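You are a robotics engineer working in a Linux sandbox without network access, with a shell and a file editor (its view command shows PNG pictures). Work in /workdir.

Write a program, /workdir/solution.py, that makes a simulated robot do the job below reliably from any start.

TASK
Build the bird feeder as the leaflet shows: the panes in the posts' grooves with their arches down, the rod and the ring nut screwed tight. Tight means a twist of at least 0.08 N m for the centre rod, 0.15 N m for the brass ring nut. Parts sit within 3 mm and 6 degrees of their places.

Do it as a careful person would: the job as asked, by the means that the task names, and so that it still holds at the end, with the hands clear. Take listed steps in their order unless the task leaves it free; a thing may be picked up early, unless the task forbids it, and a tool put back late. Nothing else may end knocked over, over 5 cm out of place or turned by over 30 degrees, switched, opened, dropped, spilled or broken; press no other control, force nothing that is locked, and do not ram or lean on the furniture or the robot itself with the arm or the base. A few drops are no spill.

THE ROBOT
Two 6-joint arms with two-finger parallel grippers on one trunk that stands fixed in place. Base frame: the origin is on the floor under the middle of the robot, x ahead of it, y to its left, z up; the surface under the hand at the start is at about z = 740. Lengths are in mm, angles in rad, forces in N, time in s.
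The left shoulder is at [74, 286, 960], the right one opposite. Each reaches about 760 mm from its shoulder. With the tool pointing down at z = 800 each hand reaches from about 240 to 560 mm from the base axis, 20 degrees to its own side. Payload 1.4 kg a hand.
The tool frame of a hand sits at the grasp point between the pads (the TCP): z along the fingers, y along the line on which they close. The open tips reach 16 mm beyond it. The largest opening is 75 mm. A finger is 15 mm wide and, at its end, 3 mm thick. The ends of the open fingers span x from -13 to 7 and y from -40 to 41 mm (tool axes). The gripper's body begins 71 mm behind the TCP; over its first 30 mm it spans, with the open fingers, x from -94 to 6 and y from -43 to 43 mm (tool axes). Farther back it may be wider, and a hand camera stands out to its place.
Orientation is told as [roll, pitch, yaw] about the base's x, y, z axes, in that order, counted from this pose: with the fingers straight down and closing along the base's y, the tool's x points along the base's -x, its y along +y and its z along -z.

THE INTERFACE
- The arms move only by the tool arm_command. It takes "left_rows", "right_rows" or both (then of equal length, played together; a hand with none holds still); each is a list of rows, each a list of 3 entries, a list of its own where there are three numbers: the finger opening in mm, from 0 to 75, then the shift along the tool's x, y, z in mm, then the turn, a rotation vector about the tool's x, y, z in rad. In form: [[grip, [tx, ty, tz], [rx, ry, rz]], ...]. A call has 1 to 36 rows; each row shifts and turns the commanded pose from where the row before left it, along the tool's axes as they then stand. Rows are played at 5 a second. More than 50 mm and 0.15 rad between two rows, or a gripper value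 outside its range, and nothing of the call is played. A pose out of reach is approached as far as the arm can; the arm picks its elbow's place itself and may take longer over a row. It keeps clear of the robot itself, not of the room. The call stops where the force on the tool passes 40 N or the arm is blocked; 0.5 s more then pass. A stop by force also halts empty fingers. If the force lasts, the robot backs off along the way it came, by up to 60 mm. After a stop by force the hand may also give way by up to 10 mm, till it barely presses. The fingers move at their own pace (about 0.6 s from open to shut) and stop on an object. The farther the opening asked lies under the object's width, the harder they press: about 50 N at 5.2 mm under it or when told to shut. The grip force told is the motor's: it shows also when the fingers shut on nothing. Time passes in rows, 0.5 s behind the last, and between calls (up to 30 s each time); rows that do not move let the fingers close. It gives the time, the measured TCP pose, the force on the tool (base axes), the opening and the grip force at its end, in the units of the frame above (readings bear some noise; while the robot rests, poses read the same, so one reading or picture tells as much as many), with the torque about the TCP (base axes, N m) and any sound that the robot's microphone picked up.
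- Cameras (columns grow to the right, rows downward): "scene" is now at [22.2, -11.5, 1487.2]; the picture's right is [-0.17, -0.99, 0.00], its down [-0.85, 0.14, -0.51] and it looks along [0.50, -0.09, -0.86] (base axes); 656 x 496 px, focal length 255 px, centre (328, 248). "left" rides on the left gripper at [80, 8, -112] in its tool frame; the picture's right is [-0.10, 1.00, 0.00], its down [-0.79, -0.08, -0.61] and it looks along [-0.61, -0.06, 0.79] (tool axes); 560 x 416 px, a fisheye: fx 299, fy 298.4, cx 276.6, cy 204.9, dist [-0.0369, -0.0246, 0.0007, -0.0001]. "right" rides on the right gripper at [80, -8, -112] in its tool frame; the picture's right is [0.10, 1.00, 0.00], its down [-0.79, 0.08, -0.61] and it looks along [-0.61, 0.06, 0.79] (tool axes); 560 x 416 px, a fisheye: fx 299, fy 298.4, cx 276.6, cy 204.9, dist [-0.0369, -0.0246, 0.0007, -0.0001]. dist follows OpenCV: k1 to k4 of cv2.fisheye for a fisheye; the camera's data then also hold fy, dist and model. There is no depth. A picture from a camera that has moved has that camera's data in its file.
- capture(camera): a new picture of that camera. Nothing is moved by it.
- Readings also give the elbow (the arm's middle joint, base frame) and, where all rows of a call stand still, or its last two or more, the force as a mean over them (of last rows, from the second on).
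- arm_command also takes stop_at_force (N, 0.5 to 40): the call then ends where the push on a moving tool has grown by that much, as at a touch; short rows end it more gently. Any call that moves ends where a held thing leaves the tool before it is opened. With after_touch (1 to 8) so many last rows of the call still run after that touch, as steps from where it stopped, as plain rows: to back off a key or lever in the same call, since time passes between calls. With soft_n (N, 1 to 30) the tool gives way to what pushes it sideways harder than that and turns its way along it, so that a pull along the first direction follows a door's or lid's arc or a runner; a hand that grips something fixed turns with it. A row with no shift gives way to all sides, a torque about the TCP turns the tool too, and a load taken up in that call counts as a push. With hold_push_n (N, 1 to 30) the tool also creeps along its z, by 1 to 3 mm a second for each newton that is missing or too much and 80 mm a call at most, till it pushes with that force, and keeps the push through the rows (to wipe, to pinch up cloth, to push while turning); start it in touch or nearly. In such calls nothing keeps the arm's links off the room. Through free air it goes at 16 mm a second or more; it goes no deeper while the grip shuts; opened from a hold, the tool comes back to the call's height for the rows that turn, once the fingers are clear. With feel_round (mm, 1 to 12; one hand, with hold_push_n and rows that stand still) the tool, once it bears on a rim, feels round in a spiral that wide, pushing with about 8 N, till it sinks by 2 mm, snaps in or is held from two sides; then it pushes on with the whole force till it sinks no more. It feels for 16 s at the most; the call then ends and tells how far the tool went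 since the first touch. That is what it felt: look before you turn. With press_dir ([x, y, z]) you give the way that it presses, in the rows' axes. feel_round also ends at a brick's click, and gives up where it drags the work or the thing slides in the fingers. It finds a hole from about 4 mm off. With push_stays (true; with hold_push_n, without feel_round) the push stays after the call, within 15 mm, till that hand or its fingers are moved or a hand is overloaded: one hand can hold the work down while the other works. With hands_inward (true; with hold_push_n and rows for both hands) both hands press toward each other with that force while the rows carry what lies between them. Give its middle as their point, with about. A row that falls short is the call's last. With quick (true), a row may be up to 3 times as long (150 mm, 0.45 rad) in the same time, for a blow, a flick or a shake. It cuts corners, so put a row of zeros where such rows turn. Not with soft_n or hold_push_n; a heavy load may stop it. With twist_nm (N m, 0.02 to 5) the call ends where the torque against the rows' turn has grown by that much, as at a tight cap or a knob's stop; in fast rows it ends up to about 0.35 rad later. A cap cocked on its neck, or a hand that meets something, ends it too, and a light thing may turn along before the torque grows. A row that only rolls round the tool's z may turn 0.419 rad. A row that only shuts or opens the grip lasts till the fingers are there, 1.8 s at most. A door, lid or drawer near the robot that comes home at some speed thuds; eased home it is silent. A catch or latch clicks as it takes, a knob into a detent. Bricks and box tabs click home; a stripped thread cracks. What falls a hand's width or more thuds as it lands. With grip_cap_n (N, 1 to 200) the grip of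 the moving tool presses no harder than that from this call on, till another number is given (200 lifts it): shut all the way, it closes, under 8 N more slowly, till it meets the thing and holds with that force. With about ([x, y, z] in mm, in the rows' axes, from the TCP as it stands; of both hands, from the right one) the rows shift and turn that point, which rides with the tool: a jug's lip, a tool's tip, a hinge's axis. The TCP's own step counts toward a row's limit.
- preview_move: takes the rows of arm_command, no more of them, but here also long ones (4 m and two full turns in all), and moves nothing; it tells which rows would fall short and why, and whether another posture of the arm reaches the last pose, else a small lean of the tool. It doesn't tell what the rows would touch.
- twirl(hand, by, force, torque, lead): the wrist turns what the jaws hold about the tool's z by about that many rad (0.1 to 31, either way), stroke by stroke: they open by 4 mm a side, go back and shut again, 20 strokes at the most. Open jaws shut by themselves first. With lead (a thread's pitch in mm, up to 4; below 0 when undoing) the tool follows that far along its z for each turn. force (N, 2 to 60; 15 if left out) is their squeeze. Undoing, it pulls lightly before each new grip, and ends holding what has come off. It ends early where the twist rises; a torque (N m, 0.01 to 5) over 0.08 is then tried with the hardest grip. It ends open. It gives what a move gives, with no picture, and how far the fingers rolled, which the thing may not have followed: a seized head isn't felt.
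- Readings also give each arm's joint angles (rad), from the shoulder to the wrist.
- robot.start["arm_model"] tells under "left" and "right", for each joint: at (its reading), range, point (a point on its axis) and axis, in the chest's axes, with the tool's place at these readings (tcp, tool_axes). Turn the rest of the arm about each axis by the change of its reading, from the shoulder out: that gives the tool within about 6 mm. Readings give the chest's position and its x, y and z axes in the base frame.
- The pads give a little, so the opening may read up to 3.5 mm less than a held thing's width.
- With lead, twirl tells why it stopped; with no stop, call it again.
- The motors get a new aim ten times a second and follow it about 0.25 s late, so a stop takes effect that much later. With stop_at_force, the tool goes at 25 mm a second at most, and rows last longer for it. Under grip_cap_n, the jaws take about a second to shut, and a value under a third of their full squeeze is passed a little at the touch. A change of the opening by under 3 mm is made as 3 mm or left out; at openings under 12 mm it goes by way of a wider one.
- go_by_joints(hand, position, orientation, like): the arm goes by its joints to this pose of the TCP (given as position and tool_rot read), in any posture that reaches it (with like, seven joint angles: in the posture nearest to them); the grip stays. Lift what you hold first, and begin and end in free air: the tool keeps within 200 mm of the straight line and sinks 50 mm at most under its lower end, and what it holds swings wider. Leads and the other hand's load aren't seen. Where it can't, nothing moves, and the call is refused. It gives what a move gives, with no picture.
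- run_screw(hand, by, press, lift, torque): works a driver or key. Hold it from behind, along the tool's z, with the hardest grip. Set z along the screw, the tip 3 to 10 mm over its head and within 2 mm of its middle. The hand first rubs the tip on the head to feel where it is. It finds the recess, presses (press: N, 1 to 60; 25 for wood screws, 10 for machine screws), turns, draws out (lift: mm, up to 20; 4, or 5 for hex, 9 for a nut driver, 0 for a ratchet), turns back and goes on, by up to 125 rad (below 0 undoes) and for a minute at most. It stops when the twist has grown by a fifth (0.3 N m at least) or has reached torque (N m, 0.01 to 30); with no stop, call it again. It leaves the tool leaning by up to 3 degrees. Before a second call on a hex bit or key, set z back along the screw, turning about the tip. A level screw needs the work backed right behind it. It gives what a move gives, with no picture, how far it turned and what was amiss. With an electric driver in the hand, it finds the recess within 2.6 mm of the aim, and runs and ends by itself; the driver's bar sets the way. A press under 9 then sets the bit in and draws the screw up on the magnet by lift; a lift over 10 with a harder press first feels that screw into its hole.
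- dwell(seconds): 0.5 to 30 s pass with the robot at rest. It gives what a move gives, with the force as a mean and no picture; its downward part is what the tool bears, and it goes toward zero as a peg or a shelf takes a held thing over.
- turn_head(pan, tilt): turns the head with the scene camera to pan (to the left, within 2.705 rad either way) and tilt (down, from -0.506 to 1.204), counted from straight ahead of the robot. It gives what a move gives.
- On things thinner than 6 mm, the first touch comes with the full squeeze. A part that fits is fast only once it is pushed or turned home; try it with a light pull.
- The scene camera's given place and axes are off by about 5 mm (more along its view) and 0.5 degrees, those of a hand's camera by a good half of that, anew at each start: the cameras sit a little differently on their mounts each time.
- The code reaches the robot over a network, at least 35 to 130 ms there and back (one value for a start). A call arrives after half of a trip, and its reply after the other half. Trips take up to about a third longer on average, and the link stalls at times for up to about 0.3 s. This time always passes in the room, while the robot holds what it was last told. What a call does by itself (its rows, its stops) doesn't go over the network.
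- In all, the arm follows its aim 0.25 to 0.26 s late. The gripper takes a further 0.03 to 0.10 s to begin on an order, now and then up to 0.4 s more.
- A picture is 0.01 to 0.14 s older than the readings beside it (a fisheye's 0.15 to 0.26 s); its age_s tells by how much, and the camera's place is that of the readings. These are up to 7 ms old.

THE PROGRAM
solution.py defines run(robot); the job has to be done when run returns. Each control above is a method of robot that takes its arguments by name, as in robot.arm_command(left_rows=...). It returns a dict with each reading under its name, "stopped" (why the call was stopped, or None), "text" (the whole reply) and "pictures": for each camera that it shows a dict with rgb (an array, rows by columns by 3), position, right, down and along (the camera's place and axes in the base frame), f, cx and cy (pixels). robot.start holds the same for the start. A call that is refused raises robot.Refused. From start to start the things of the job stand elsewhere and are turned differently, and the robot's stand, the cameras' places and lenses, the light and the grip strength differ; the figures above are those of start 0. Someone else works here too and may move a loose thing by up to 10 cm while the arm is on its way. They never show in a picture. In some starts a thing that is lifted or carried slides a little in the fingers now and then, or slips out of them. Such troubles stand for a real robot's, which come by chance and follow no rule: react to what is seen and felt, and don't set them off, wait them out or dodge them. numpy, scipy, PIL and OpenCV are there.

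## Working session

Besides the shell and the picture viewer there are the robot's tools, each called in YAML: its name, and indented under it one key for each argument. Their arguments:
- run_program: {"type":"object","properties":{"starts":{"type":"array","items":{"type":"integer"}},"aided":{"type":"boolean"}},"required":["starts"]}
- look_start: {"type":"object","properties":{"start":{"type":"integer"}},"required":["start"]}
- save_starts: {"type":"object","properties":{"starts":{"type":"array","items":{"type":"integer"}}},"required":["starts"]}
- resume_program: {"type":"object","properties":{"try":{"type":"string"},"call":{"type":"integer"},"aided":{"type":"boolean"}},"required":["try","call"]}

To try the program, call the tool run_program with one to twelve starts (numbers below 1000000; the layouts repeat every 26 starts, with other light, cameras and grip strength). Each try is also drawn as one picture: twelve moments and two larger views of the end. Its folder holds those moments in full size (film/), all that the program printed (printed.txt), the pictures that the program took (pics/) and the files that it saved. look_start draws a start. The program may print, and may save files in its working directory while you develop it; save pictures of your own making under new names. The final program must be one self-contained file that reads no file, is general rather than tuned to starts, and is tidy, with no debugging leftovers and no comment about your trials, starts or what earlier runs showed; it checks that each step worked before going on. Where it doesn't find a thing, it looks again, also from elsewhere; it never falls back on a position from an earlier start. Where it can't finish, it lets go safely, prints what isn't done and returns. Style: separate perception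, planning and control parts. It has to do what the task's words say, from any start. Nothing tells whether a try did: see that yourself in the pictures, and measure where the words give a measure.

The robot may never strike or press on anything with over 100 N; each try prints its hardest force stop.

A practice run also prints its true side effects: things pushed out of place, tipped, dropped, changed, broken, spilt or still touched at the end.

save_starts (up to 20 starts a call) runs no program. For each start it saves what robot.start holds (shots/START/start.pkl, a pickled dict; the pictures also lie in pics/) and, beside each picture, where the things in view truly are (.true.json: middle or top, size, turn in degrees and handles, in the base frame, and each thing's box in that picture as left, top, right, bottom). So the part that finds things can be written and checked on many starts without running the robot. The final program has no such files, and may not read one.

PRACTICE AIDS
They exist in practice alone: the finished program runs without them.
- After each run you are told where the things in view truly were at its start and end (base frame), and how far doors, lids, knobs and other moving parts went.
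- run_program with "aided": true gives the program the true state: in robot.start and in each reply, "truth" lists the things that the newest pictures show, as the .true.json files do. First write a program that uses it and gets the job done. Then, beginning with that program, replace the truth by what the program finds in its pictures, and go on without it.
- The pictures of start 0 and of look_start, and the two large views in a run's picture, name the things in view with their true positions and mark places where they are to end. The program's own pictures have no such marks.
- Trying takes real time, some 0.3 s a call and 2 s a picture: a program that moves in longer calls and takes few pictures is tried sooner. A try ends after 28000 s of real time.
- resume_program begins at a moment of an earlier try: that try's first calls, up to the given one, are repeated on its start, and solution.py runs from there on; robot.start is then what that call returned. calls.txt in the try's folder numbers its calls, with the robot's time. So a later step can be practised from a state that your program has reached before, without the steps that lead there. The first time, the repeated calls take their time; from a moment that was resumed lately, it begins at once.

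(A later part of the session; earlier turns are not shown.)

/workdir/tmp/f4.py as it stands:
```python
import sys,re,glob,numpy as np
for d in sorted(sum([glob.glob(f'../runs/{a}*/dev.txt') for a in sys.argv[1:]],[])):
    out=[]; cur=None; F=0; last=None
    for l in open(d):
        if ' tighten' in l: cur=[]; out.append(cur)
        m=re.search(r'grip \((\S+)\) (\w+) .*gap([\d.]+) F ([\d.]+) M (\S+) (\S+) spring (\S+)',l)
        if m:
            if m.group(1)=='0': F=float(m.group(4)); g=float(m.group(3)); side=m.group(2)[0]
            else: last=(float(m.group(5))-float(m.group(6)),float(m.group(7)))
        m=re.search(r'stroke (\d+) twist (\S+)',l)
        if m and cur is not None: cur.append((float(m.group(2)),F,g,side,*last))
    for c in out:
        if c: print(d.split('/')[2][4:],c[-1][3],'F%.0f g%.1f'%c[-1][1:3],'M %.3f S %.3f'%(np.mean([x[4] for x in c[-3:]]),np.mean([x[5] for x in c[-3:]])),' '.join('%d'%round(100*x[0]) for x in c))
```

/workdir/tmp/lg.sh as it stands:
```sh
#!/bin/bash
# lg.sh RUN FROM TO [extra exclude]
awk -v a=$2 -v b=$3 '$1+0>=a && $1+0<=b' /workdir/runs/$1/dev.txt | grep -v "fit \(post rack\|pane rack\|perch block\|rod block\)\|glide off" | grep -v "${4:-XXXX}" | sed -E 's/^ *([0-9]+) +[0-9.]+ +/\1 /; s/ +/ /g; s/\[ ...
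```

run_program:
  starts: [130,132,137,141,145,146,147,148,149,151,152,153]

```text
start 130: the program ran to its end; ended at 2864 s after 1372 calls; force stops 0; side effects: none; picture: runs/041_start130/film.png
truly, at the start (base frame, mm): feeder base middle [517.0, 55.0, 759.0], turned -100.0 degrees; seed cone middle [285.0, -484.0, 759.0], turned 143.0 degrees; grooved post middle [416.0, -266.0, 806.0], turned 90.0 degrees; feeder pane middle [414.0, -364.0, 793.0], turned -90.0 degrees; green perch middle [686.0, -289.0, 745.0], turned 102.0 degrees; grooved post middle [462.0, -266.0, 806.0], turned 90.0 degrees; feeder pane middle [454.0, -364.0, 793.0], turned -90.0 degrees; green perch middle [231.0, -294.0, 745.0], turned 18.0 degrees; grooved post middle [508.0, -266.0, 806.0], turned 90.0 degrees; feeder pane middle [494.0, -364.0, 793.0], turned -90.0 degrees; green perch middle [690.0, -180.0, 745.0], turned 140.0 degrees; grooved post middle [554.0, -266.0, 806.0], turned 90.0 degrees; feeder pane middle [534.0, -364.0, 793.0], turned -90.0 degrees; green perch middle [294.0, -57.0, 745.0], turned -169.0 degrees; top frame middle [324.0, 230.0, 746.0], turned 100.0 degrees; blue water cup middle [692.0, 36.0, 757.0], turned -84.0 degrees
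truly, at the end (base frame, mm): feeder base middle [336.0, 30.0, 759.0], turned -91.0 degrees; feeder pane middle [291.0, 32.0, 814.0], turned 89.0 degrees; green perch middle [253.0, 32.0, 786.0], turned 89.0 degrees; grooved post middle [290.0, -13.0, 815.0], turned -2.0 degrees; grooved post middle [292.0, 76.0, 815.0], turned -91.0 degrees; green perch middle [334.0, -82.0, 786.0], turned 0.0 degrees; green perch middle [338.0, 143.0, 786.0], turned -1.0 degrees; blue water cup middle [335.0, -51.0, 770.0], turned -109.0 degrees; feeder roof middle [336.0, 30.0, 901.0], turned -91.0 degrees; copper washer middle [336.0, 30.0, 936.0], turned 21.0 degrees; brass ring nut middle [336.0, 31.0, 963.0], turned -71.0 degrees; press block middle [345.0, 838.0, 752.0], turned 0.0 degrees
Trying again: the right arm stopped: stopped in row 23 (right hand): the held thing left t
A post has been knocked out of its place.
A pane has been knocked out of its place.
A post has tipped over.
A post has tipped over.
Trying again: the pane wasn't seen in front of the fingers
Trying again: the pane wasn't seen in front of the fingers
Trying again: the pane wasn't seen in front of the fingers
Trying again: the pane wasn't seen in front of the fingers
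Trying again: the post wasn't seen in front of the fingers
A post has tipped over.
calls 1372 sim 2864 wait 5987 cpu 191

start 132: the program ran to its end; ended at 1914 s after 941 calls; force stops 0; side effects: none; picture: runs/041_start132/film.png
truly, at the start (base frame, mm): feeder base middle [487.0, 2.0, 759.0], turned -91.0 degrees; seed cone middle [320.0, -343.0, 759.0], turned -18.0 degrees; grooved post middle [416.0, -316.0, 806.0], turned 90.0 degrees; feeder pane middle [414.0, -414.0, 793.0], turned -90.0 degrees; green perch middle [616.0, -105.0, 745.0], turned 73.0 degrees; grooved post middle [462.0, -316.0, 806.0], turned 90.0 degrees; feeder pane middle [454.0, -414.0, 793.0], turned -90.0 degrees; green perch middle [238.0, -95.0, 745.0], turned 102.0 degrees; grooved post middle [508.0, -316.0, 806.0], turned 90.0 degrees; feeder pane middle [494.0, -414.0, 793.0], turned -90.0 degrees; green perch middle [688.0, -294.0, 745.0], turned -94.0 degrees; grooved post middle [554.0, -316.0, 806.0], turned 90.0 degrees; feeder pane middle [534.0, -414.0, 793.0], turned -90.0 degrees; green perch middle [338.0, -56.0, 745.0], turned -82.0 degrees; top frame middle [382.0, 213.0, 746.0], turned -77.0 degrees; blue water cup middle [545.0, 277.0, 757.0], turned 27.0 degrees
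truly, at the end (base frame, mm): feeder base middle [338.0, 3.0, 759.0], turned -90.0 degrees; grooved post middle [294.0, 49.0, 815.0], turned -90.0 degrees; green perch middle [338.0, 116.0, 786.0], turned 180.0 degrees; grooved post middle [294.0, -41.0, 815.0], turned 0.0 degrees; feeder pane middle [294.0, 4.0, 814.0], turned 90.0 degrees; green perch middle [255.0, 3.0, 786.0], turned 91.0 degrees; green perch middle [339.0, -109.0, 786.0], turned -180.0 degrees; blue water cup middle [339.0, -79.0, 770.0], turned -83.0 degrees; blue water cup middle [338.0, 85.0, 770.0], turned 178.0 degrees; feeder roof middle [338.0, 3.0, 901.0], turned 90.0 degrees; copper washer middle [338.0, 3.0, 936.0], turned -52.0 degrees; brass ring nut middle [338.0, 3.0, 963.0], turned -72.0 degrees; press block middle [345.0, 788.0, 752.0], turned 0.0 degrees; yellow grip middle [458.0, 768.0, 762.0], turned -90.0 degrees; press block middle [345.0, 843.0, 752.0], turned 0.0 degrees
Trying again: the roof wasn't seen in front of the fingers
calls 941 sim 1914 wait 4570 cpu 100

start 137: the program ran to its end; ended at 1992 s after 949 calls; force stops 0; side effects: none; picture: runs/041_start137/film.png
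truly, at the start (base frame, mm): feeder base middle [490.0, 44.0, 759.0], turned -90.0 degrees; seed cone middle [241.0, -275.0, 759.0], turned -125.0 degrees; grooved post middle [416.0, -266.0, 806.0], turned 90.0 degrees; feeder pane middle [414.0, -364.0, 793.0], turned -90.0 degrees; green perch middle [317.0, -37.0, 745.0], turned 83.0 degrees; grooved post middle [462.0, -266.0, 806.0], turned 90.0 degrees; feeder pane middle [454.0, -364.0, 793.0], turned -90.0 degrees; green perch middle [657.0, -119.0, 745.0], turned -2.0 degrees; grooved post middle [508.0, -266.0, 806.0], turned 90.0 degrees; feeder pane middle [494.0, -364.0, 793.0], turned -90.0 degrees; green perch middle [471.0, -300.0, 752.0], turned -180.0 degrees; grooved post middle [554.0, -266.0, 806.0], turned 90.0 degrees; feeder pane middle [534.0, -364.0, 793.0], turned -90.0 degrees; green perch middle [660.0, -388.0, 745.0], turned 20.0 degrees; top frame middle [261.0, 129.0, 746.0], turned 28.0 degrees; blue water cup middle [573.0, 201.0, 757.0], turned 94.0 degrees
truly, at the end (base frame, mm): feeder base middle [335.0, 31.0, 759.0], turned -89.0 degrees; green perch middle [252.0, 29.0, 786.0], turned 91.0 degrees; grooved post middle [289.0, 75.0, 815.0], turned -88.0 degrees; feeder pane middle [290.0, 31.0, 814.0], turned 91.0 degrees; grooved post middle [291.0, -15.0, 815.0], turned 1.0 degrees; green perch middle [337.0, -82.0, 786.0], turned 1.0 degrees; green perch middle [333.0, 144.0, 786.0], turned -179.0 degrees; blue water cup middle [333.0, 113.0, 770.0], turned 19.0 degrees; blue water cup middle [336.0, -51.0, 770.0], turned -45.0 degrees; feeder roof middle [334.0, 30.0, 901.0], turned 91.0 degrees; copper washer middle [334.0, 30.0, 936.0], turned -132.0 degrees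; centre rod middle [335.0, 31.0, 858.0], turned 2.0 degrees; brass ring nut middle [334.0, 31.0, 963.0], turned -23.0 degrees; press block middle [345.0, 838.0, 752.0], turned 0.0 degrees
calls 949 sim 1992 wait 4782 cpu 102

start 141: the program ran to its end; ended at 1967 s after 988 calls; force stops 0; side effects: none; picture: runs/041_start141/film.png
truly, at the start (base frame, mm): feeder base middle [462.0, 135.0, 759.0], turned 89.0 degrees; seed cone middle [310.0, -275.0, 759.0], turned -149.0 degrees; grooved post middle [416.0, -166.0, 806.0], turned 90.0 degrees; feeder pane middle [414.0, -264.0, 793.0], turned -90.0 degrees; green perch middle [325.0, -97.0, 745.0], turned 138.0 degrees; grooved post middle [462.0, -166.0, 806.0], turned 90.0 degrees; feeder pane middle [454.0, -264.0, 793.0], turned -90.0 degrees; green perch middle [506.0, -397.0, 745.0], turned 122.0 degrees; grooved post middle [508.0, -166.0, 806.0], turned 90.0 degrees; feeder pane middle [494.0, -264.0, 793.0], turned -90.0 degrees; green perch middle [307.0, 180.0, 745.0], turned -71.0 degrees; grooved post middle [554.0, -166.0, 806.0], turned 90.0 degrees; feeder pane middle [534.0, -264.0, 793.0], turned -90.0 degrees; green perch middle [691.0, -139.0, 745.0], turned 9.0 degrees; top frame middle [366.0, 375.0, 746.0], turned -31.0 degrees; blue water cup middle [582.0, 399.0, 757.0], turned -151.0 degrees
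truly, at the end (base frame, mm): feeder base middle [333.0, 128.0, 759.0], turned 89.0 degrees; grooved post middle [289.0, 175.0, 815.0], turned -91.0 degrees; feeder pane middle [289.0, 131.0, 814.0], turned -92.0 degrees; green perch middle [331.0, 15.0, 786.0], turned 179.0 degrees; green perch middle [251.0, 130.0, 786.0], turned -91.0 degrees; grooved post middle [287.0, 84.0, 815.0], turned -2.0 degrees; green perch middle [335.0, 241.0, 786.0], turned -1.0 degrees; blue water cup middle [331.0, 46.0, 770.0], turned -100.0 degrees; feeder roof middle [334.0, 128.0, 901.0], turned -1.0 degrees; copper washer middle [334.0, 128.0, 936.0], turned 24.0 degrees; brass ring nut middle [333.0, 128.0, 963.0], turned -83.0 degrees; blue plug middle [438.0, -718.0, 749.0], turned 90.0 degrees; green plug middle [504.0, -718.0, 749.0], turned 90.0 degrees
Trying again: the right arm stopped: out of reach
Trying again: the left arm stopped: stopped in row 11 (left hand): the held thing left the
Trying again: the left arm stopped: stopped in row 4 (left hand): the arm was blocked; the
calls 988 sim 1967 wait 4822 cpu 94

start 145: the program ran to its end; ended at 1894 s after 964 calls; force stops 0; side effects: none; picture: runs/041_start145/film.png
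truly, at the start (base frame, mm): feeder base middle [362.0, 118.0, 759.0], turned 176.0 degrees; seed cone middle [583.0, -448.0, 759.0], turned -180.0 degrees; grooved post middle [416.0, -216.0, 806.0], turned 90.0 degrees; feeder pane middle [414.0, -314.0, 793.0], turned -90.0 degrees; green perch middle [261.0, -230.0, 745.0], turned 132.0 degrees; grooved post middle [462.0, -216.0, 806.0], turned 90.0 degrees; feeder pane middle [454.0, -314.0, 793.0], turned -90.0 degrees; green perch middle [463.0, -112.0, 764.0], turned -90.0 degrees; grooved post middle [508.0, -216.0, 806.0], turned 90.0 degrees; feeder pane middle [494.0, -314.0, 793.0], turned -90.0 degrees; green perch middle [640.0, -65.0, 745.0], turned -42.0 degrees; grooved post middle [554.0, -216.0, 806.0], turned 90.0 degrees; feeder pane middle [534.0, -314.0, 793.0], turned -90.0 degrees; green perch middle [619.0, -363.0, 745.0], turned -2.0 degrees; top frame middle [507.0, 346.0, 746.0], turned 16.0 degrees; blue water cup middle [531.0, 144.0, 757.0], turned 99.0 degrees
truly, at the end (base frame, mm): feeder base middle [338.0, 55.0, 759.0], turned -179.0 degrees; green perch middle [341.0, -27.0, 786.0], turned -179.0 degrees; grooved post middle [292.0, 100.0, 815.0], turned -89.0 degrees; grooved post middle [294.0, 10.0, 815.0], turned 1.0 degrees; feeder pane middle [293.0, 56.0, 814.0], turned 92.0 degrees; green perch middle [225.0, 53.0, 786.0], turned -89.0 degrees; blue water cup middle [257.0, 53.0, 770.0], turned 97.0 degrees; feeder roof middle [339.0, 55.0, 901.0], turned -89.0 degrees; copper washer middle [339.0, 55.0, 936.0], turned 79.0 degrees; brass ring nut middle [338.0, 55.0, 963.0], turned 113.0 degrees; blue plug middle [438.0, -768.0, 749.0], turned 90.0 degrees
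Trying again: the fingers shut to 0 mm on the perch
Trying again: the right arm stopped: stopped in row 3 (right hand): the held thing left th
calls 964 sim 1894 wait 4597 cpu 106

start 146: the program ran to its end; ended at 2141 s after 1040 calls; force stops 0; side effects: none; picture: runs/041_start146/film.png
truly, at the start (base frame, mm): feeder base middle [415.0, 93.0, 759.0], turned 99.0 degrees; seed cone middle [563.0, -501.0, 759.0], turned -2.0 degrees; grooved post middle [416.0, -216.0, 806.0], turned 90.0 degrees; feeder pane middle [414.0, -314.0, 793.0], turned -90.0 degrees; green perch middle [627.0, -402.0, 745.0], turned 10.0 degrees; grooved post middle [462.0, -216.0, 806.0], turned 90.0 degrees; feeder pane middle [454.0, -314.0, 793.0], turned -90.0 degrees; green perch middle [281.0, -266.0, 745.0], turned -150.0 degrees; grooved post middle [508.0, -216.0, 806.0], turned 90.0 degrees; feeder pane middle [494.0, -314.0, 793.0], turned -90.0 degrees; green perch middle [237.0, -16.0, 745.0], turned -75.0 degrees; grooved post middle [554.0, -216.0, 806.0], turned 90.0 degrees; feeder pane middle [534.0, -314.0, 793.0], turned -90.0 degrees; green perch middle [618.0, -33.0, 745.0], turned 77.0 degrees; top frame middle [399.0, 350.0, 746.0], turned 147.0 degrees; blue water cup middle [554.0, 322.0, 757.0], turned 132.0 degrees
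truly, at the end (base frame, mm): feeder base middle [341.0, 77.0, 759.0], turned 89.0 degrees; feeder pane middle [296.0, 78.0, 814.0], turned 89.0 degrees; grooved post middle [295.0, 33.0, 815.0], turned 0.0 degrees; green perch middle [339.0, -36.0, 786.0], turned 179.0 degrees; grooved post middle [297.0, 123.0, 815.0], turned -91.0 degrees; green perch middle [343.0, 190.0, 786.0], turned 179.0 degrees; green perch middle [257.0, 78.0, 786.0], turned 89.0 degrees; blue water cup middle [339.0, -5.0, 770.0], turned 3.0 degrees; feeder roof middle [340.0, 77.0, 901.0], turned -1.0 degrees; copper washer middle [341.0, 77.0, 936.0], turned 160.0 degrees; brass ring nut middle [340.0, 77.0, 963.0], turned -29.0 degrees; blue plug middle [438.0, -768.0, 749.0], turned 90.0 degrees
Trying again: the perch isn't where it was
Trying again: the left arm stopped: out of reach
calls 1040 sim 2141 wait 4948 cpu 118

start 147: the program ran to its end; ended at 2155 s after 1056 calls; force stops 0; side effects: none; picture: runs/041_start147/film.png
truly, at the start (base frame, mm): feeder base middle [400.0, 90.0, 759.0], turned -13.0 degrees; seed cone middle [559.0, -425.0, 759.0], turned -74.0 degrees; grooved post middle [416.0, -216.0, 806.0], turned 90.0 degrees; feeder pane middle [414.0, -314.0, 793.0], turned -90.0 degrees; green perch middle [268.0, -379.0, 745.0], turned 134.0 degrees; grooved post middle [462.0, -216.0, 806.0], turned 90.0 degrees; feeder pane middle [454.0, -314.0, 793.0], turned -90.0 degrees; green perch middle [667.0, -165.0, 745.0], turned 121.0 degrees; grooved post middle [508.0, -216.0, 806.0], turned 90.0 degrees; feeder pane middle [494.0, -314.0, 793.0], turned -90.0 degrees; green perch middle [669.0, 4.0, 745.0], turned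 36.0 degrees; grooved post middle [554.0, -216.0, 806.0], turned 90.0 degrees; feeder pane middle [534.0, -314.0, 793.0], turned -90.0 degrees; green perch middle [321.0, -118.0, 745.0], turned -61.0 degrees; top frame middle [481.0, 306.0, 746.0], turned -89.0 degrees; blue water cup middle [354.0, 260.0, 757.0], turned 56.0 degrees
truly, at the end (base frame, mm): feeder base middle [336.0, 49.0, 759.0], turned -1.0 degrees; seed cone middle [336.0, 50.0, 784.0], turned -2.0 degrees; grooved post middle [380.0, 3.0, 815.0], turned 98.0 degrees; feeder pane middle [337.0, 96.0, 814.0], turned 179.0 degrees; green perch middle [268.0, -379.0, 745.0], turned 134.0 degrees; grooved post middle [290.0, 5.0, 815.0], turned -4.0 degrees; feeder pane middle [292.0, 350.0, 741.0], turned -144.0 degrees; green perch middle [667.0, -165.0, 745.0], turned 121.0 degrees; grooved post middle [292.0, 96.0, 815.0], turned -87.0 degrees; feeder pane middle [292.0, 51.0, 814.0], turned 89.0 degrees; green perch middle [669.0, 4.0, 745.0], turned 36.0 degrees; grooved post middle [382.0, 93.0, 815.0], turned 171.0 degrees; feeder pane middle [359.0, -330.0, 741.0], turned 180.0 degrees; green perch middle [321.0, -118.0, 745.0], turned -61.0 degrees; top frame middle [481.0, 306.0, 746.0], turned -89.0 degrees; blue water cup middle [253.0, 52.0, 770.0], turned -133.0 degrees
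Trying again: the pane sticks on its way down
A post has tipped over.
A post has tipped over.
Trying again: the post wasn't seen in front of the fingers
Trying again: the pane sticks on its way down
Trying again: the right arm stopped: out of reach
Trying again: the seat is out of the right arm's reach
Trying again: the seat is out of the right arm's reach
Trying again: the right arm stopped: stopped in row 5 (right hand): the held thing left th
Trying again: the pane wasn't seen in front of the fingers
Trying again: the fingers shut to 0 mm on the pane
Trying again: the fingers shut to 0 mm on the pane
Trying again: the pane wasn't seen in front of the fingers
Trying again: the seat is out of the left arm's reach
Trying again: the pane sticks on its way down
<run_path>.Trouble: the seat is out of the left arm's reach ['2 x pane']
calls 1056 sim 2155 wait 4470 cpu 159

start 148: the program ran to its end; ended at 1854 s after 938 calls; force stops 0; side effects: none; picture: runs/041_start148/film.png
truly, at the start (base frame, mm): feeder base middle [475.0, 43.0, 759.0], turned -93.0 degrees; seed cone middle [287.0, -416.0, 759.0], turned 90.0 degrees; grooved post middle [416.0, -266.0, 806.0], turned 90.0 degrees; feeder pane middle [414.0, -364.0, 793.0], turned -90.0 degrees; green perch middle [656.0, -317.0, 745.0], turned 58.0 degrees; grooved post middle [462.0, -266.0, 806.0], turned 90.0 degrees; feeder pane middle [454.0, -364.0, 793.0], turned -90.0 degrees; green perch middle [225.0, -237.0, 745.0], turned 127.0 degrees; grooved post middle [508.0, -266.0, 806.0], turned 90.0 degrees; feeder pane middle [494.0, -364.0, 793.0], turned -90.0 degrees; green perch middle [704.0, 35.0, 745.0], turned -44.0 degrees; grooved post middle [554.0, -266.0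, 806.0], turned 90.0 degrees; feeder pane middle [534.0, -364.0, 793.0], turned -90.0 degrees; green perch middle [685.0, -152.0, 745.0], turned -43.0 degrees; top frame middle [402.0, 257.0, 746.0], turned -82.0 degrees; blue water cup middle [542.0, 218.0, 757.0], turned -76.0 degrees
truly, at the end (base frame, mm): feeder base middle [339.0, 33.0, 759.0], turned -90.0 degrees; grooved post middle [295.0, 79.0, 815.0], turned -90.0 degrees; feeder pane middle [295.0, 34.0, 814.0], turned 89.0 degrees; green perch middle [339.0, 146.0, 786.0], turned 179.0 degrees; grooved post middle [294.0, -11.0, 815.0], turned -3.0 degrees; green perch middle [338.0, -80.0, 786.0], turned 180.0 degrees; green perch middle [256.0, 34.0, 786.0], turned 90.0 degrees; blue water cup middle [338.0, -48.0, 770.0], turned -168.0 degrees; feeder roof middle [339.0, 33.0, 901.0], turned 0.0 degrees; copper washer middle [340.0, 33.0, 936.0], turned 168.0 degrees; brass ring nut middle [339.0, 34.0, 963.0], turned -166.0 degrees; press block middle [345.0, 838.0, 752.0], turned 0.0 degrees
calls 938 sim 1854 wait 4509 cpu 98

start 149: the program ran to its end; ended at 1842 s after 950 calls; force stops 0; side effects: none; picture: runs/041_start149/film.png
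truly, at the start (base frame, mm): feeder base middle [495.0, -11.0, 759.0], turned -91.0 degrees; seed cone middle [296.0, -425.0, 759.0], turned 66.0 degrees; grooved post middle [416.0, -316.0, 806.0], turned 90.0 degrees; feeder pane middle [414.0, -414.0, 793.0], turned -90.0 degrees; green perch middle [688.0, -473.0, 745.0], turned 31.0 degrees; grooved post middle [462.0, -316.0, 806.0], turned 90.0 degrees; feeder pane middle [454.0, -414.0, 793.0], turned -90.0 degrees; green perch middle [659.0, -302.0, 745.0], turned -23.0 degrees; grooved post middle [508.0, -316.0, 806.0], turned 90.0 degrees; feeder pane middle [494.0, -414.0, 793.0], turned -90.0 degrees; green perch middle [304.0, 2.0, 745.0], turned -124.0 degrees; grooved post middle [554.0, -316.0, 806.0], turned 90.0 degrees; feeder pane middle [534.0, -414.0, 793.0], turned -90.0 degrees; green perch middle [669.0, -127.0, 745.0], turned 115.0 degrees; top frame middle [421.0, 226.0, 746.0], turned -116.0 degrees; blue water cup middle [648.0, 6.0, 757.0], turned -49.0 degrees
truly, at the end (base frame, mm): feeder base middle [343.0, 1.0, 759.0], turned -90.0 degrees; green perch middle [342.0, 114.0, 786.0], turned 0.0 degrees; grooved post middle [298.0, -44.0, 815.0], turned 0.0 degrees; feeder pane middle [299.0, 2.0, 814.0], turned 90.0 degrees; green perch middle [259.0, 1.0, 786.0], turned 90.0 degrees; green perch middle [343.0, -112.0, 786.0], turned -179.0 degrees; blue water cup middle [343.0, -80.0, 770.0], turned 30.0 degrees; feeder roof middle [342.0, 0.0, 901.0], turned 0.0 degrees; copper washer middle [343.0, 1.0, 936.0], turned 1.0 degrees; brass ring nut middle [343.0, 1.0, 963.0], turned -80.0 degrees; press block middle [345.0, 788.0, 752.0], turned 0.0 degrees; yellow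 grip middle [458.0, 768.0, 762.0], turned -90.0 degrees; press block middle [345.0, 843.0, 752.0], turned 0.0 degrees
Trying again: the cup wasn't seen in front of the fingers
calls 950 sim 1842 wait 4522 cpu 98

start 151: the program ran to its end; ended at 1488 s after 759 calls; force stops 0; side effects: none; picture: runs/041_start151/film.png
truly, at the start (base frame, mm): feeder base middle [490.0, 94.0, 759.0], turned -90.0 degrees; seed cone middle [500.0, -432.0, 759.0], turned -169.0 degrees; grooved post middle [416.0, -216.0, 806.0], turned 90.0 degrees; feeder pane middle [414.0, -314.0, 793.0], turned -90.0 degrees; green perch middle [696.0, -18.0, 745.0], turned 141.0 degrees; grooved post middle [462.0, -216.0, 806.0], turned 90.0 degrees; feeder pane middle [454.0, -314.0, 793.0], turned -90.0 degrees; green perch middle [330.0, -132.0, 745.0], turned 80.0 degrees; grooved post middle [508.0, -216.0, 806.0], turned 90.0 degrees; feeder pane middle [494.0, -314.0, 793.0], turned -90.0 degrees; green perch middle [275.0, -260.0, 745.0], turned -145.0 degrees; grooved post middle [554.0, -216.0, 806.0], turned 90.0 degrees; feeder pane middle [534.0, -314.0, 793.0], turned -90.0 degrees; green perch middle [638.0, -156.0, 745.0], turned -94.0 degrees; top frame middle [378.0, 312.0, 746.0], turned 10.0 degrees; blue water cup middle [624.0, 167.0, 757.0], turned -15.0 degrees
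truly, at the end (base frame, mm): feeder base middle [342.0, 79.0, 759.0], turned -90.0 degrees; grooved post middle [387.0, 34.0, 815.0], turned 90.0 degrees; feeder pane middle [342.0, 35.0, 814.0], turned 179.0 degrees; green perch middle [425.0, 78.0, 786.0], turned 89.0 degrees; grooved post middle [298.0, 124.0, 815.0], turned -90.0 degrees; feeder pane middle [298.0, 80.0, 814.0], turned -90.0 degrees; green perch middle [284.0, 89.0, 783.0], turned 90.0 degrees; grooved post middle [297.0, 34.0, 815.0], turned 0.0 degrees; green perch middle [342.0, -34.0, 786.0], turned 180.0 degrees; feeder pane middle [388.0, 79.0, 814.0], turned 90.0 degrees; green perch middle [638.0, -156.0, 745.0], turned -94.0 degrees; top frame middle [343.0, 79.0, 871.0], turned 90.0 degrees; blue water cup middle [342.0, 161.0, 770.0], turned -102.0 degrees; blue water cup middle [341.0, -4.0, 770.0], turned 82.0 degrees; feeder roof middle [344.0, 514.0, 770.0], turned 119.0 degrees; copper washer middle [613.0, 238.0, 745.0], turned -86.0 degrees
Trying again: the left arm stopped: stopped in row 2 (left hand): the held thing left the 
Trying again: the perch is out of reach
Trying again: the perch is out of reach
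Trying again: the perch is out of reach
Trying again: the perch is out of reach
Trying again: the perch is out of reach
Trying again: the perch is out of reach
Trying again: the perch is out of reach
Trying again: the perch is out of reach
Trying again: the perch is out of reach
<run_path>.Trouble: the perch is out of reach ['2 x perch']
calls 759 sim 1488 wait 3157 cpu 153

start 152: the program ran to its end; ended at 1803 s after 945 calls; force stops 0; side effects: none; picture: runs/041_start152/film.png
truly, at the start (base frame, mm): feeder base middle [365.0, 47.0, 759.0], turned 13.0 degrees; seed cone middle [674.0, -423.0, 759.0], turned -63.0 degrees; grooved post middle [416.0, -266.0, 806.0], turned 90.0 degrees; feeder pane middle [414.0, -364.0, 793.0], turned -90.0 degrees; green perch middle [399.0, -83.0, 745.0], turned -176.0 degrees; grooved post middle [462.0, -266.0, 806.0], turned 90.0 degrees; feeder pane middle [454.0, -364.0, 793.0], turned -90.0 degrees; green perch middle [672.0, -138.0, 745.0], turned 103.0 degrees; grooved post middle [508.0, -266.0, 806.0], turned 90.0 degrees; feeder pane middle [494.0, -364.0, 793.0], turned -90.0 degrees; green perch middle [321.0, -306.0, 745.0], turned 97.0 degrees; grooved post middle [554.0, -266.0, 806.0], turned 90.0 degrees; feeder pane middle [534.0, -364.0, 793.0], turned -90.0 degrees; green perch middle [638.0, -307.0, 745.0], turned 67.0 degrees; top frame middle [433.0, 286.0, 746.0], turned -166.0 degrees; blue water cup middle [544.0, 161.0, 757.0], turned 19.0 degrees
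truly, at the end (base frame, mm): feeder base middle [336.0, -1.0, 759.0], turned -2.0 degrees; green perch middle [338.0, 82.0, 786.0], turned 178.0 degrees; grooved post middle [292.0, 46.0, 815.0], turned -92.0 degrees; feeder pane middle [291.0, 2.0, 814.0], turned 89.0 degrees; grooved post middle [290.0, -44.0, 815.0], turned 1.0 degrees; green perch middle [334.0, -84.0, 786.0], turned 179.0 degrees; green perch middle [224.0, 2.0, 786.0], turned 88.0 degrees; blue water cup middle [255.0, 2.0, 770.0], turned 119.0 degrees; feeder roof middle [336.0, -1.0, 901.0], turned -2.0 degrees; copper washer middle [336.0, 0.0, 936.0], turned 159.0 degrees; centre rod middle [336.0, -1.0, 858.0], turned 164.0 degrees; brass ring nut middle [336.0, -1.0, 963.0], turned -33.0 degrees
Trying again: the right arm stopped: stopped in row 5 (right hand): the held thing left th
calls 945 sim 1803 wait 4397 cpu 113

start 153: the program ran to its end; ended at 1900 s after 953 calls; force stops 0; side effects: none; picture: runs/041_start153/film.png
truly, at the start (base frame, mm): feeder base middle [386.0, 11.0, 759.0], turned 97.0 degrees; seed cone middle [498.0, -519.0, 759.0], turned 24.0 degrees; grooved post middle [416.0, -316.0, 806.0], turned 90.0 degrees; feeder pane middle [414.0, -414.0, 793.0], turned -90.0 degrees; green perch middle [722.0, -377.0, 745.0], turned 44.0 degrees; grooved post middle [462.0, -316.0, 806.0], turned 90.0 degrees; feeder pane middle [454.0, -414.0, 793.0], turned -90.0 degrees; green perch middle [278.0, -396.0, 745.0], turned -148.0 degrees; grooved post middle [508.0, -316.0, 806.0], turned 90.0 degrees; feeder pane middle [494.0, -414.0, 793.0], turned -90.0 degrees; green perch middle [357.0, -199.0, 745.0], turned -79.0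 degrees; grooved post middle [554.0, -316.0, 806.0], turned 90.0 degrees; feeder pane middle [534.0, -414.0, 793.0], turned -90.0 degrees; green perch middle [614.0, -177.0, 745.0], turned 77.0 degrees; top frame middle [391.0, 229.0, 746.0], turned 12.0 degrees; blue water cup middle [558.0, -5.0, 757.0], turned 8.0 degrees
truly, at the end (base frame, mm): feeder base middle [335.0, -2.0, 759.0], turned 91.0 degrees; green perch middle [252.0, -3.0, 786.0], turned 91.0 degrees; grooved post middle [290.0, 42.0, 815.0], turned -89.0 degrees; feeder pane middle [291.0, -3.0, 814.0], turned 91.0 degrees; green perch middle [337.0, -115.0, 786.0], turned -179.0 degrees; grooved post middle [291.0, -47.0, 815.0], turned 1.0 degrees; green perch middle [333.0, 110.0, 786.0], turned -179.0 degrees; blue water cup middle [336.0, -84.0, 770.0], turned 62.0 degrees; blue water cup middle [334.0, 80.0, 770.0], turned 149.0 degrees; feeder roof middle [335.0, -3.0, 901.0], turned 91.0 degrees; copper washer middle [335.0, -3.0, 936.0], turned -6.0 degrees; centre rod middle [335.0, -2.0, 858.0], turned 150.0 degrees; brass ring nut middle [335.0, -2.0, 963.0], turned 150.0 degrees; press block middle [345.0, 788.0, 752.0], turned 0.0 degrees; yellow grip middle [458.0, 768.0, 762.0], turned -90.0 degrees
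Trying again: the right arm stopped: out of reach
Trying again: the right arm stopped: out of reach
Trying again: the right arm stopped: out of reach
calls 953 sim 1900 wait 4659 cpu 99
```

```bash
cd /workdir/tmp; python3 f4.py 041 2>&1 | cut -c1-200; grep -n "SAY\|CHECKPOINT" ../runs/041_start147/dev.txt | cut -c1-170; echo; grep -n "SAY\|CHECKPOINT" ../runs/041_start151/dev.txt | tail -18 | cut -c1-170
```

```text
start130 l F50 g12.7 M 0.083 S 0.157 2 1 2 2 4 1 7 0 0 -1 18 18
start130 l F50 g24.7 M 0.180 S 0.197 3 -1 3 6 5 2 1 2 4 0 13 42
start132 l F60 g12.8 M 0.117 S 0.110 5 6 1 4 2 5 1 2 0 5 9 8 13 6 15
start132 l F60 g24.8 M 0.150 S 0.240 1 2 1 1 0 0 1 2 -1 -2 19 41
start137 r F55 g12.8 M 0.127 S 0.110 2 5 4 -1 2 7 4 3 3 1 18 16
start137 r F55 g25.0 M 0.153 S 0.143 2 0 4 0 2 1 1 3 5 5 4 1 0 27 17
start141 l F51 g12.7 M 0.127 S 0.180 1 1 -3 2 2 0 -4 3 -2 3 14 15 16
start141 l F50 g25.0 M 0.170 S 0.187 4 4 2 1 3 6 1 3 4 1 7 26 22
start145 l F53 g12.5 M 0.137 S 0.173 7 -1 3 3 3 0 2 2 -1 0 24 22
start145 l F53 g24.7 M 0.170 S 0.173 3 0 0 2 1 2 2 0 2 2 11 38
start146 l F50 g12.7 M 0.120 S 0.153 2 0 1 1 1 0 4 2 -1 1 20 20
start146 l F50 g25.3 M 0.157 S 0.190 4 4 2 1 3 1 1 2 5 0 9 13 30
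start147 l F55 g12.7 M 0.087 S 0.137 1 -2 3 -2 0 2 2 1 4 5 24
start148 l F50 g12.9 M 0.113 S 0.170 0 3 2 2 4 2 3 1 1 2 8 8 12 11 -2 11 11 20
start148 l F50 g25.2 M 0.163 S 0.167 0 -2 2 1 1 4 -2 1 1 2 0 20 29
start149 l F58 g12.7 M 0.140 S 0.147 2 2 2 1 6 1 0 3 1 5 15 13 16
start149 l F58 g25.0 M 0.183 S 0.190 3 2 5 3 1 3 0 0 3 2 8 45
start151 l F51 g12.5 M 0.107 S 0.103 6 6 1 2 0 2 2 2 3 4 15 13
start152 r F55 g12.5 M 0.150 S 0.157 1 0 0 -1 2 0 3 1 1 -2 27 20
start152 r F56 g24.8 M 0.187 S 0.190 3 4 8 5 2 4 2 0 2 4 6 46
start153 r F54 g12.7 M 0.090 S 0.213 3 5 1 4 3 2 3 -1 6 1 -2 11 17 18
start153 r F54 g24.8 M 0.157 S 0.207 5 4 -2 1 -1 0 6 1 2 5 0 17 37
24:  21   56.7  CHECKPOINT step
38:  39   88.0  CHECKPOINT step
179: 137  324.2  CHECKPOINT rod
244: 171  379.7  CHECKPOINT cone
303: 200  430.0  CHECKPOINT cup
392: 236  489.5  CHECKPOINT cup
470: 266  534.5  CHECKPOINT post
537: 293  581.1  CHECKPOINT post
604: 322  632.7  CHECKPOINT post
670: 353  695.9  CHECKPOINT post
813: 393  763.2  CHECKPOINT pane
945: 434  829.8  CHECKPOINT pane
1076: 475  899.4  CHECKPOINT pane
1173: 508  962.4  SAY Trying again: the pane sticks on its way down
1277: 523 1004.5   SAY A post has tipped over.
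1278: 523 1004.5  CHECKPOINT pane
1352: 537 1045.4   SAY A post has tipped over.
1366: 546 1068.1  CHECKPOINT post
1469: 575 1132.7  CHECKPOINT post
1533: 608 1200.6  CHECKPOINT post
1556: 621 1231.5  SAY Trying again: the post wasn't seen in front of the fingers
1691: 669 1327.7  SAY Trying again: the pane sticks on its way down
1890: 714 1405.6  CHECKPOINT post
1916: 735 1454.2  SAY Trying again: the right arm stopped: out of reach
2013: 750 1498.3  SAY Trying again: the seat is out of the right arm's reach
2106: 765 1540.0  SAY Trying again: the seat is out of the right arm's reach
2241: 805 1641.6  SAY Trying again: the right arm stopped: stopped in row 5 (right hand): the held thing left the tool; the commanded pose is now the measured one
2348: 863 1753.7  SAY Trying again: the pane wasn't seen in front of the fingers
2462: 924 1876.2  SAY Trying again: the fingers shut to 0 mm on the pane
2505: 947 1922.4  SAY Trying again: the fingers shut to 0 mm on the pane
2534: 959 1948.0  SAY Trying again: the pane wasn't seen in front of the fingers
2598: 997 2015.5  SAY Trying again: the seat is out of the left arm's reach
2802:1035 2094.7  SAY Trying again: the pane sticks on its way down
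2935:1051 2140.3  SAY <run_path>.Trouble: the seat is out of the left arm's reach ['2 x pane']
2936:1051 2140.3  CHECKPOINT failed
2942:1056 2155.2  SAY calls 1056 sim 2155 wait 4470 cpu 159

1188: 502  942.8  CHECKPOINT pane
1480: 568 1047.3  CHECKPOINT pane
1680: 610 1133.1  CHECKPOINT frame
1740: 648 1210.8  CHECKPOINT perch
1816: 677 1253.4  CHECKPOINT perch
1870: 708 1325.8  SAY Trying again: the left arm stopped: stopped in row 2 (left hand): the held thing left the tool; the commanded pose is now the measured one
2012: 748 1422.6  SAY Trying again: the perch is out of reach
2039: 758 1452.7  SAY Trying again: the perch is out of reach
2044: 758 1452.7  SAY Trying again: the perch is out of reach
2049: 758 1452.7  SAY Trying again: the perch is out of reach
2054: 758 1452.7  SAY Trying again: the perch is out of reach
2059: 758 1452.7  SAY Trying again: the perch is out of reach
2064: 758 1452.7  SAY Trying again: the perch is out of reach
2069: 758 1452.7  SAY Trying again: the perch is out of reach
2074: 758 1452.7  SAY Trying again: the perch is out of reach
2115: 758 1452.7  SAY <run_path>.Trouble: the perch is out of reach ['2 x perch']
2116: 758 1452.7  CHECKPOINT failed
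2117: 759 1488.2  SAY calls 759 sim 1488 wait 3157 cpu 153
```

View /workdir/runs/041_start151/film.png

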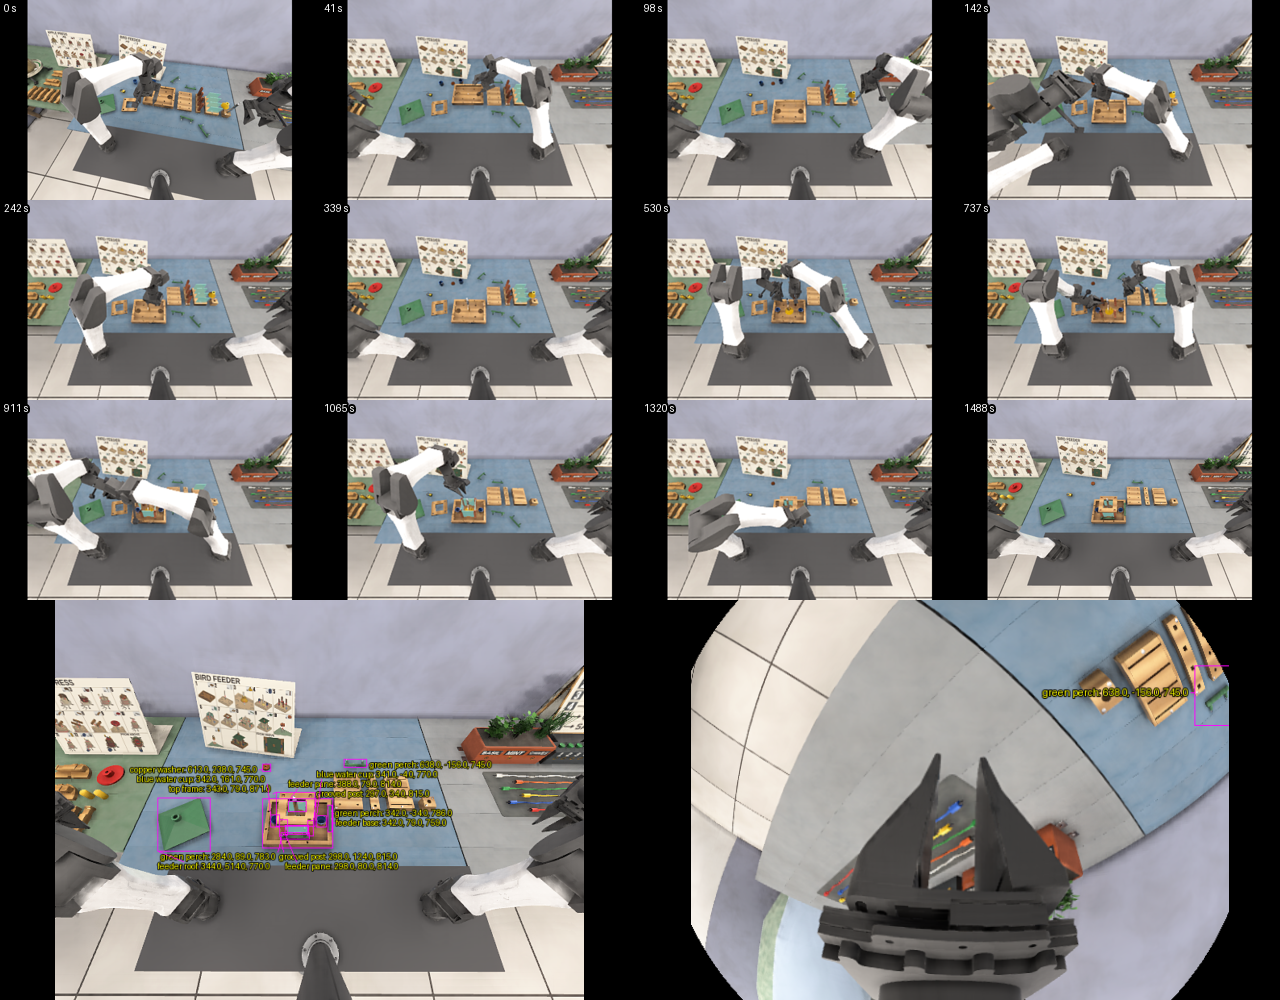

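```bash
cd /workdir/tmp; ./lg.sh 041_start147 475 530 "fit.\? \(base\|cup\|cone\|rod\)" | head -120
```

```text
475 fit pane R n14 sh0.70/0.76 su2 d[-0.1 0.3 -0.1][-5 1 27]
475 fit post R n60 sh0.65/0.73 su1 d[-0.1 -0.2 0.3][0 1 1]
475 fit post R n37 sh0.72/0.67 su1 d[0.3 -0 0 ][-0 -0 -4]
475 fit post R n26 sh0.66/0.71 su1 d[0.1 0.4 -0.2][-1 -0 -0]
475 fit post R n60 sh0.64/0.70 su1 d[0 0.1 -0.3][0 -0 -2]
475 fit post R n37 sh0.72/0.67 su1 d[0.3 -0 0 ][-0 -0 -4]
475 fit post R n26 sh0.66/0.71 su1 d[0 0.4 -0.2][-1 -0 -0]
475 -> None h -0.1 err[-0.79 0.15][-4 1 4] bias[-0.7 -1.3 0.8]
475 CHECKPOINT pane
475 advance
475 install (pane)
475 bring pane ([-0 -45 25])
475 take right[5 0 101]z[-0.3 0 -0.96] pane
476 close_on right[5 0 101]z[-0.3 0 -0.96] pane
476 READY parks right
479 fit pane R n50 sh0.89/0.83 su3 d[0.3 -0.1 0.1][-28 14 4]
482 grip (0,200.00) right tcp[535.8 -306.6 844.9] gap1.9 F 55.1 M 0.06 0.01 spring -0.01
482 pull_out right[5 0 101]z[-0.3 0 -0.96] [538.25 -311.2 743.78] [535.8 -306.6 880.9]
485 fit pane R n29 sh0.83/0.80 su0 d[-1.2 0.1 0.1][1 11 5]
485 fit pane R n29 sh0.83/0.80 su0 d[-1.2 0.1 0.1][1 11 5]
485 approach
487 fit pane R n28 sh0.82/0.80 su1 d[-1.8 -0.2 0 ][-1 16 -2]
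487 fit pane R n28 sh0.82/0.80 su1 d[-1.8 -0.2 0 ][-1 16 -2]
487 fit pane R n28 sh0.82/0.80 su0 d[-0.3 -0.1 0 ][-1 2 -0]
487 fit post R n87 sh0.62/0.61 su1 d[-0 0.2 0 ][-1 -0 4]
487 fit post R n46 sh0.37/0.47 su0 d[-0.1 0.1 -0 ][-0 -0 3]
487 fit post R n21 sh0.41/0.41 su0 d[0 -0 0][0 0 -1]
487 rival post 14 [-0.29 0.06 1.87 0.23 -0 -0 ]
487 fit post R n15 sh0.67/0.77 su1 d[0.3 -0.1 0 ][0 1 0]
487 fit post R n21 sh0.41/0.41 su0 d[0 -0 0][0 0 -1]
487 fit post R n15 sh0.67/0.77 su1 d[0.3 -0.1 0 ][0 1 0]
489 fit pane L n94 sh0.85/0.76 su2 d[1.8 -0 0.6][0 -41 0]
489 fit pane L n94 sh0.85/0.76 su2 d[1.8 -0 0.6][0 -41 0]
489 fit pane L n95 sh0.85/0.76 su0 d[0 0 0][0 -0 1]
489 fit post L n36 sh0.36/0.43 su0 d[-0 0.1 -0.1][-0 0 2]
489 fit post L n19 sh0.56/0.62 su0 d[-0.1 0 -0.1][-0 -0 -4]
489 fit post L n55 sh0.87/0.87 su1 d[-0 -0.1 -0.2][-1 -0 -4]
489 fit post L n55 sh0.77/0.73 su2 d[0.1 0 -0.2][0 1 4]
489 fit post L n55 sh0.87/0.87 su1 d[-0 -0.1 -0.2][-1 -0 -4]
489 fit post L n55 sh0.79/0.75 su1 d[0.1 0 -0.2][0 1 4]
489 -> None h 140.3 err[-1.11 2.54][5 -27 -3] bias[0 0 0]
489 descend 117.50
490 -> None h 117.3 err[1.18 -0.32][1 -2 -2] bias[-0.7 0.2 0 ]
490 align 102.50 [0 0]
494 fit pane R n29 sh0.83/0.80 su0 d[-0 -0.1 0 ][-1 -0 -2]
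494 fit pane R n29 sh0.83/0.80 su0 d[-0 -0.1 0 ][-1 -0 -2]
494 fit pane R n29 sh0.83/0.80 su0 d[-0 -0 0][-0 -0 -1]
494 fit post R n67 sh0.45/0.55 su1 d[-0.3 0.2 0.1][-1 -1 0]
494 fit post R n47 sh0.45/0.56 su0 d[0.1 -0 -0 ][-0 0 -3]
494 fit post R n13 sh0.21/0.23 su0 d[-0 0 0][0 0 -0]
494 fit post R n7 sh0.46/0.62 su0 d[0 -0 -0][0 0 1]
494 fit post R n13 sh0.21/0.23 su0 d[-0 0 0][0 0 -0]
494 fit post R n7 sh0.46/0.62 su0 d[0 -0 -0][0 0 1]
495 fit pane L n73 sh0.86/0.84 su1 d[-0.2 -0.1 -0.2][0 1 -0]
495 fit pane L n73 sh0.86/0.84 su1 d[-0.2 -0.1 -0.2][0 1 -0]
495 fit pane L n73 sh0.86/0.84 su0 d[-0.1 -0 -0 ][0 1 -0]
495 fit post L n15 sh0.00/0.00 su0 d[0 0 0][0 0 0]
495 rival post 31 [0.11 -0.18 2.13 -0.23 0 0.01]
495 fit post L n55 sh0.85/0.83 su1 d[0 0.2 -0.1][-0 -0 -2]
495 fit post L n55 sh0.82/0.77 su1 d[-0 -0 -0.1][0 1 1]
495 fit post L n55 sh0.85/0.83 su1 d[0 0.2 -0.1][-0 -0 -2]
495 fit post L n55 sh0.84/0.80 su1 d[-0 -0 -0.1][0 1 1]
495 -> None h 101.9 err[0.44 -0.29][-1 -3 1] bias[-1.9 2 -0.1]
495 check_hold
495 SHOWN pane 0.86
495 probe 100.00
498 -> True h 92.2 err[-0.54 0.24][-0 3 -1] bias[-1.9 2 -0.1]
498 run_in_grooves
498 descend 90.00
499 -> None h 89.0 err[-0.72 0.62][1 3 -2] bias[-1.5 1.6 -0.1]
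500 descend 45
502 -> None h 44.9 err[-0.77 -0.16][2 1 2] bias[-0.5 1.5 -0.1]
504 -> None h 45.0 err[-0.27 -0.29][1 -1 2] bias[-0.5 1.5 -0.1]
504 descend 0.00
507 TROUBLE the pane sticks on its way down
508 SAY Trying again: the pane sticks on its way down
508 advance
508 review
508 inspect (post,post,post,post,pane,pane,pane,cup,cup)
512 fit post L n72 sh0.09/0.07 su0 d[0 0.1 0 ][-0 0 0]
512 fit post L n42 sh0.33/0.51 su1 d[0.1 0 -0.1][-0 1 0]
512 fit post L n122 sh0.90/0.78 su1 d[0.2 0 -0 ][-0 0 20]
512 fit post L n83 sh0.10/0.07 su8 d[1.3 -0.1 0 ][-0 2 -5]
512 rival post 99 [-2.29 -0.18 1.9 0 -0.26 0.04]
512 fit post L n72 sh0.09/0.07 su0 d[0 0.1 0 ][-0 0 0]
512 fit post L n42 sh0.33/0.51 su1 d[0.1 0 -0.1][-0 1 0]
512 fit post L n122 sh0.90/0.78 su1 d[0.2 0 -0 ][-0 0 20]
512 fit post L n117 sh0.89/0.84 su1 d[0.6 -0.1 -0.1][-6 -13 -3]
512 fit pane L n32 sh0.74/0.78 su1 d[0.2 0.2 -0 ][1 -4 -3]
512 fit pane L n53 sh0.00/0.00 su0 d[-0 0 0][0 -0 0]
512 fit pane L n38 sh0.86/0.88 su1 d[0 0.5 -0.2][5 -2 -1]
514 fit post L n62 sh0.60/0.54 su20 d[-1.8 -0.3 0 ][0 -3 13]
514 fit post L n78 sh0.83/0.81 su1 d[0.1 -0.1 -0.1][-0 -0 7]
514 fit post L n71 sh0.61/0.71 su2 d[0.4 -0.3 -0.1][0 1 19]
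514 fit post L n64 sh0.90/0.88 su1 d[0.4 -0.6 -0 ][-12 -5 6]
514 fit post L n62 sh0.60/0.54 su20 d[-1.8 -0.3 0 ][0 -3 13]
514 fit post L n78 sh0.83/0.81 su1 d[0.1 -0.1 -0.1][-0 -0 7]
514 fit post L n71 sh0.61/0.71 su2 d[0.4 -0.3 -0.1][0 1 19]
514 fit post L n64 sh0.90/0.88 su1 d[0.4 -0.6 -0 ][-12 -5 6]
514 fit pane L n8 sh0.57/0.72 su0 d[0.1 -0.4 -0 ][-3 0 -0]
514 fit pane L n54 sh0.17/0.16 su8 d[-1.4 -0.7 -0 ][-4 -5 -1]
514 fit pane L n42 sh0.88/0.89 su2 d[0.3 0.5 -0.1][3 1 2]
516 fit post L n32 sh0.05/0.06 su0 d[0 -0 0][0 0 -0]
516 rival post 50 [0.72 -0.58 2.35 0.23 0.01 -0 ]
516 fit post L n57 sh0.54/0.56 su0 d[0 0 -0.2][-0 -0 -3]
516 fit post L n67 sh0.89/0.82 su5 d[0.6 -0.1 -0 ][0 0 54]
516 fit post L n29 sh0.71/0.76 su1 d[-0 -0.2 -0 ][-3 -3 -56]
516 fit post L n26 sh0.72/0.77 su1 d[-0.1 0 0.1][-2 2 -44]
516 fit post L n57 sh0.54/0.56 su0 d[0 0 -0.2][-0 -0 -3]
516 fit post L n67 sh0.89/0.82 su5 d[0.6 -0.1 -0 ][0 0 54]
516 fit post L n29 sh0.71/0.76 su1 d[-0 -0.2 -0 ][-3 -3 -56]
516 fit pane L n28 sh0.65/0.64 su2 d[0.2 0.3 -0.2][-1 -1 0]
516 fit pane L n31 sh0.68/0.69 su18 d[0.9 0.3 1.1][4 6 -0]
516 fit pane L n15 sh0.71/0.86 su0 d[0.2 -0.2 0 ][-1 -0 -1]
519 fit post R n53 sh0.85/0.81 su3 d[-0.7 -0.3 -0 ][15 -22 9]
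519 fit post R n76 sh0.90/0.82 su0 d[0.1 -0 -0 ][0 0 -8]
519 fit post R n73 sh0.62/0.60 su3 d[0.2 -0.3 -0 ][-1 0 44]
519 fit post R n80 sh0.63/0.69 su3 d[0.5 -0.5 -0 ][-9 -10 -77]
519 fit post R n53 sh0.85/0.81 su3 d[-0.7 -0.3 -0 ][15 -22 9]
519 fit post R n76 sh0.90/0.82 su0 d[0.1 -0 -0 ][0 0 -8]
```

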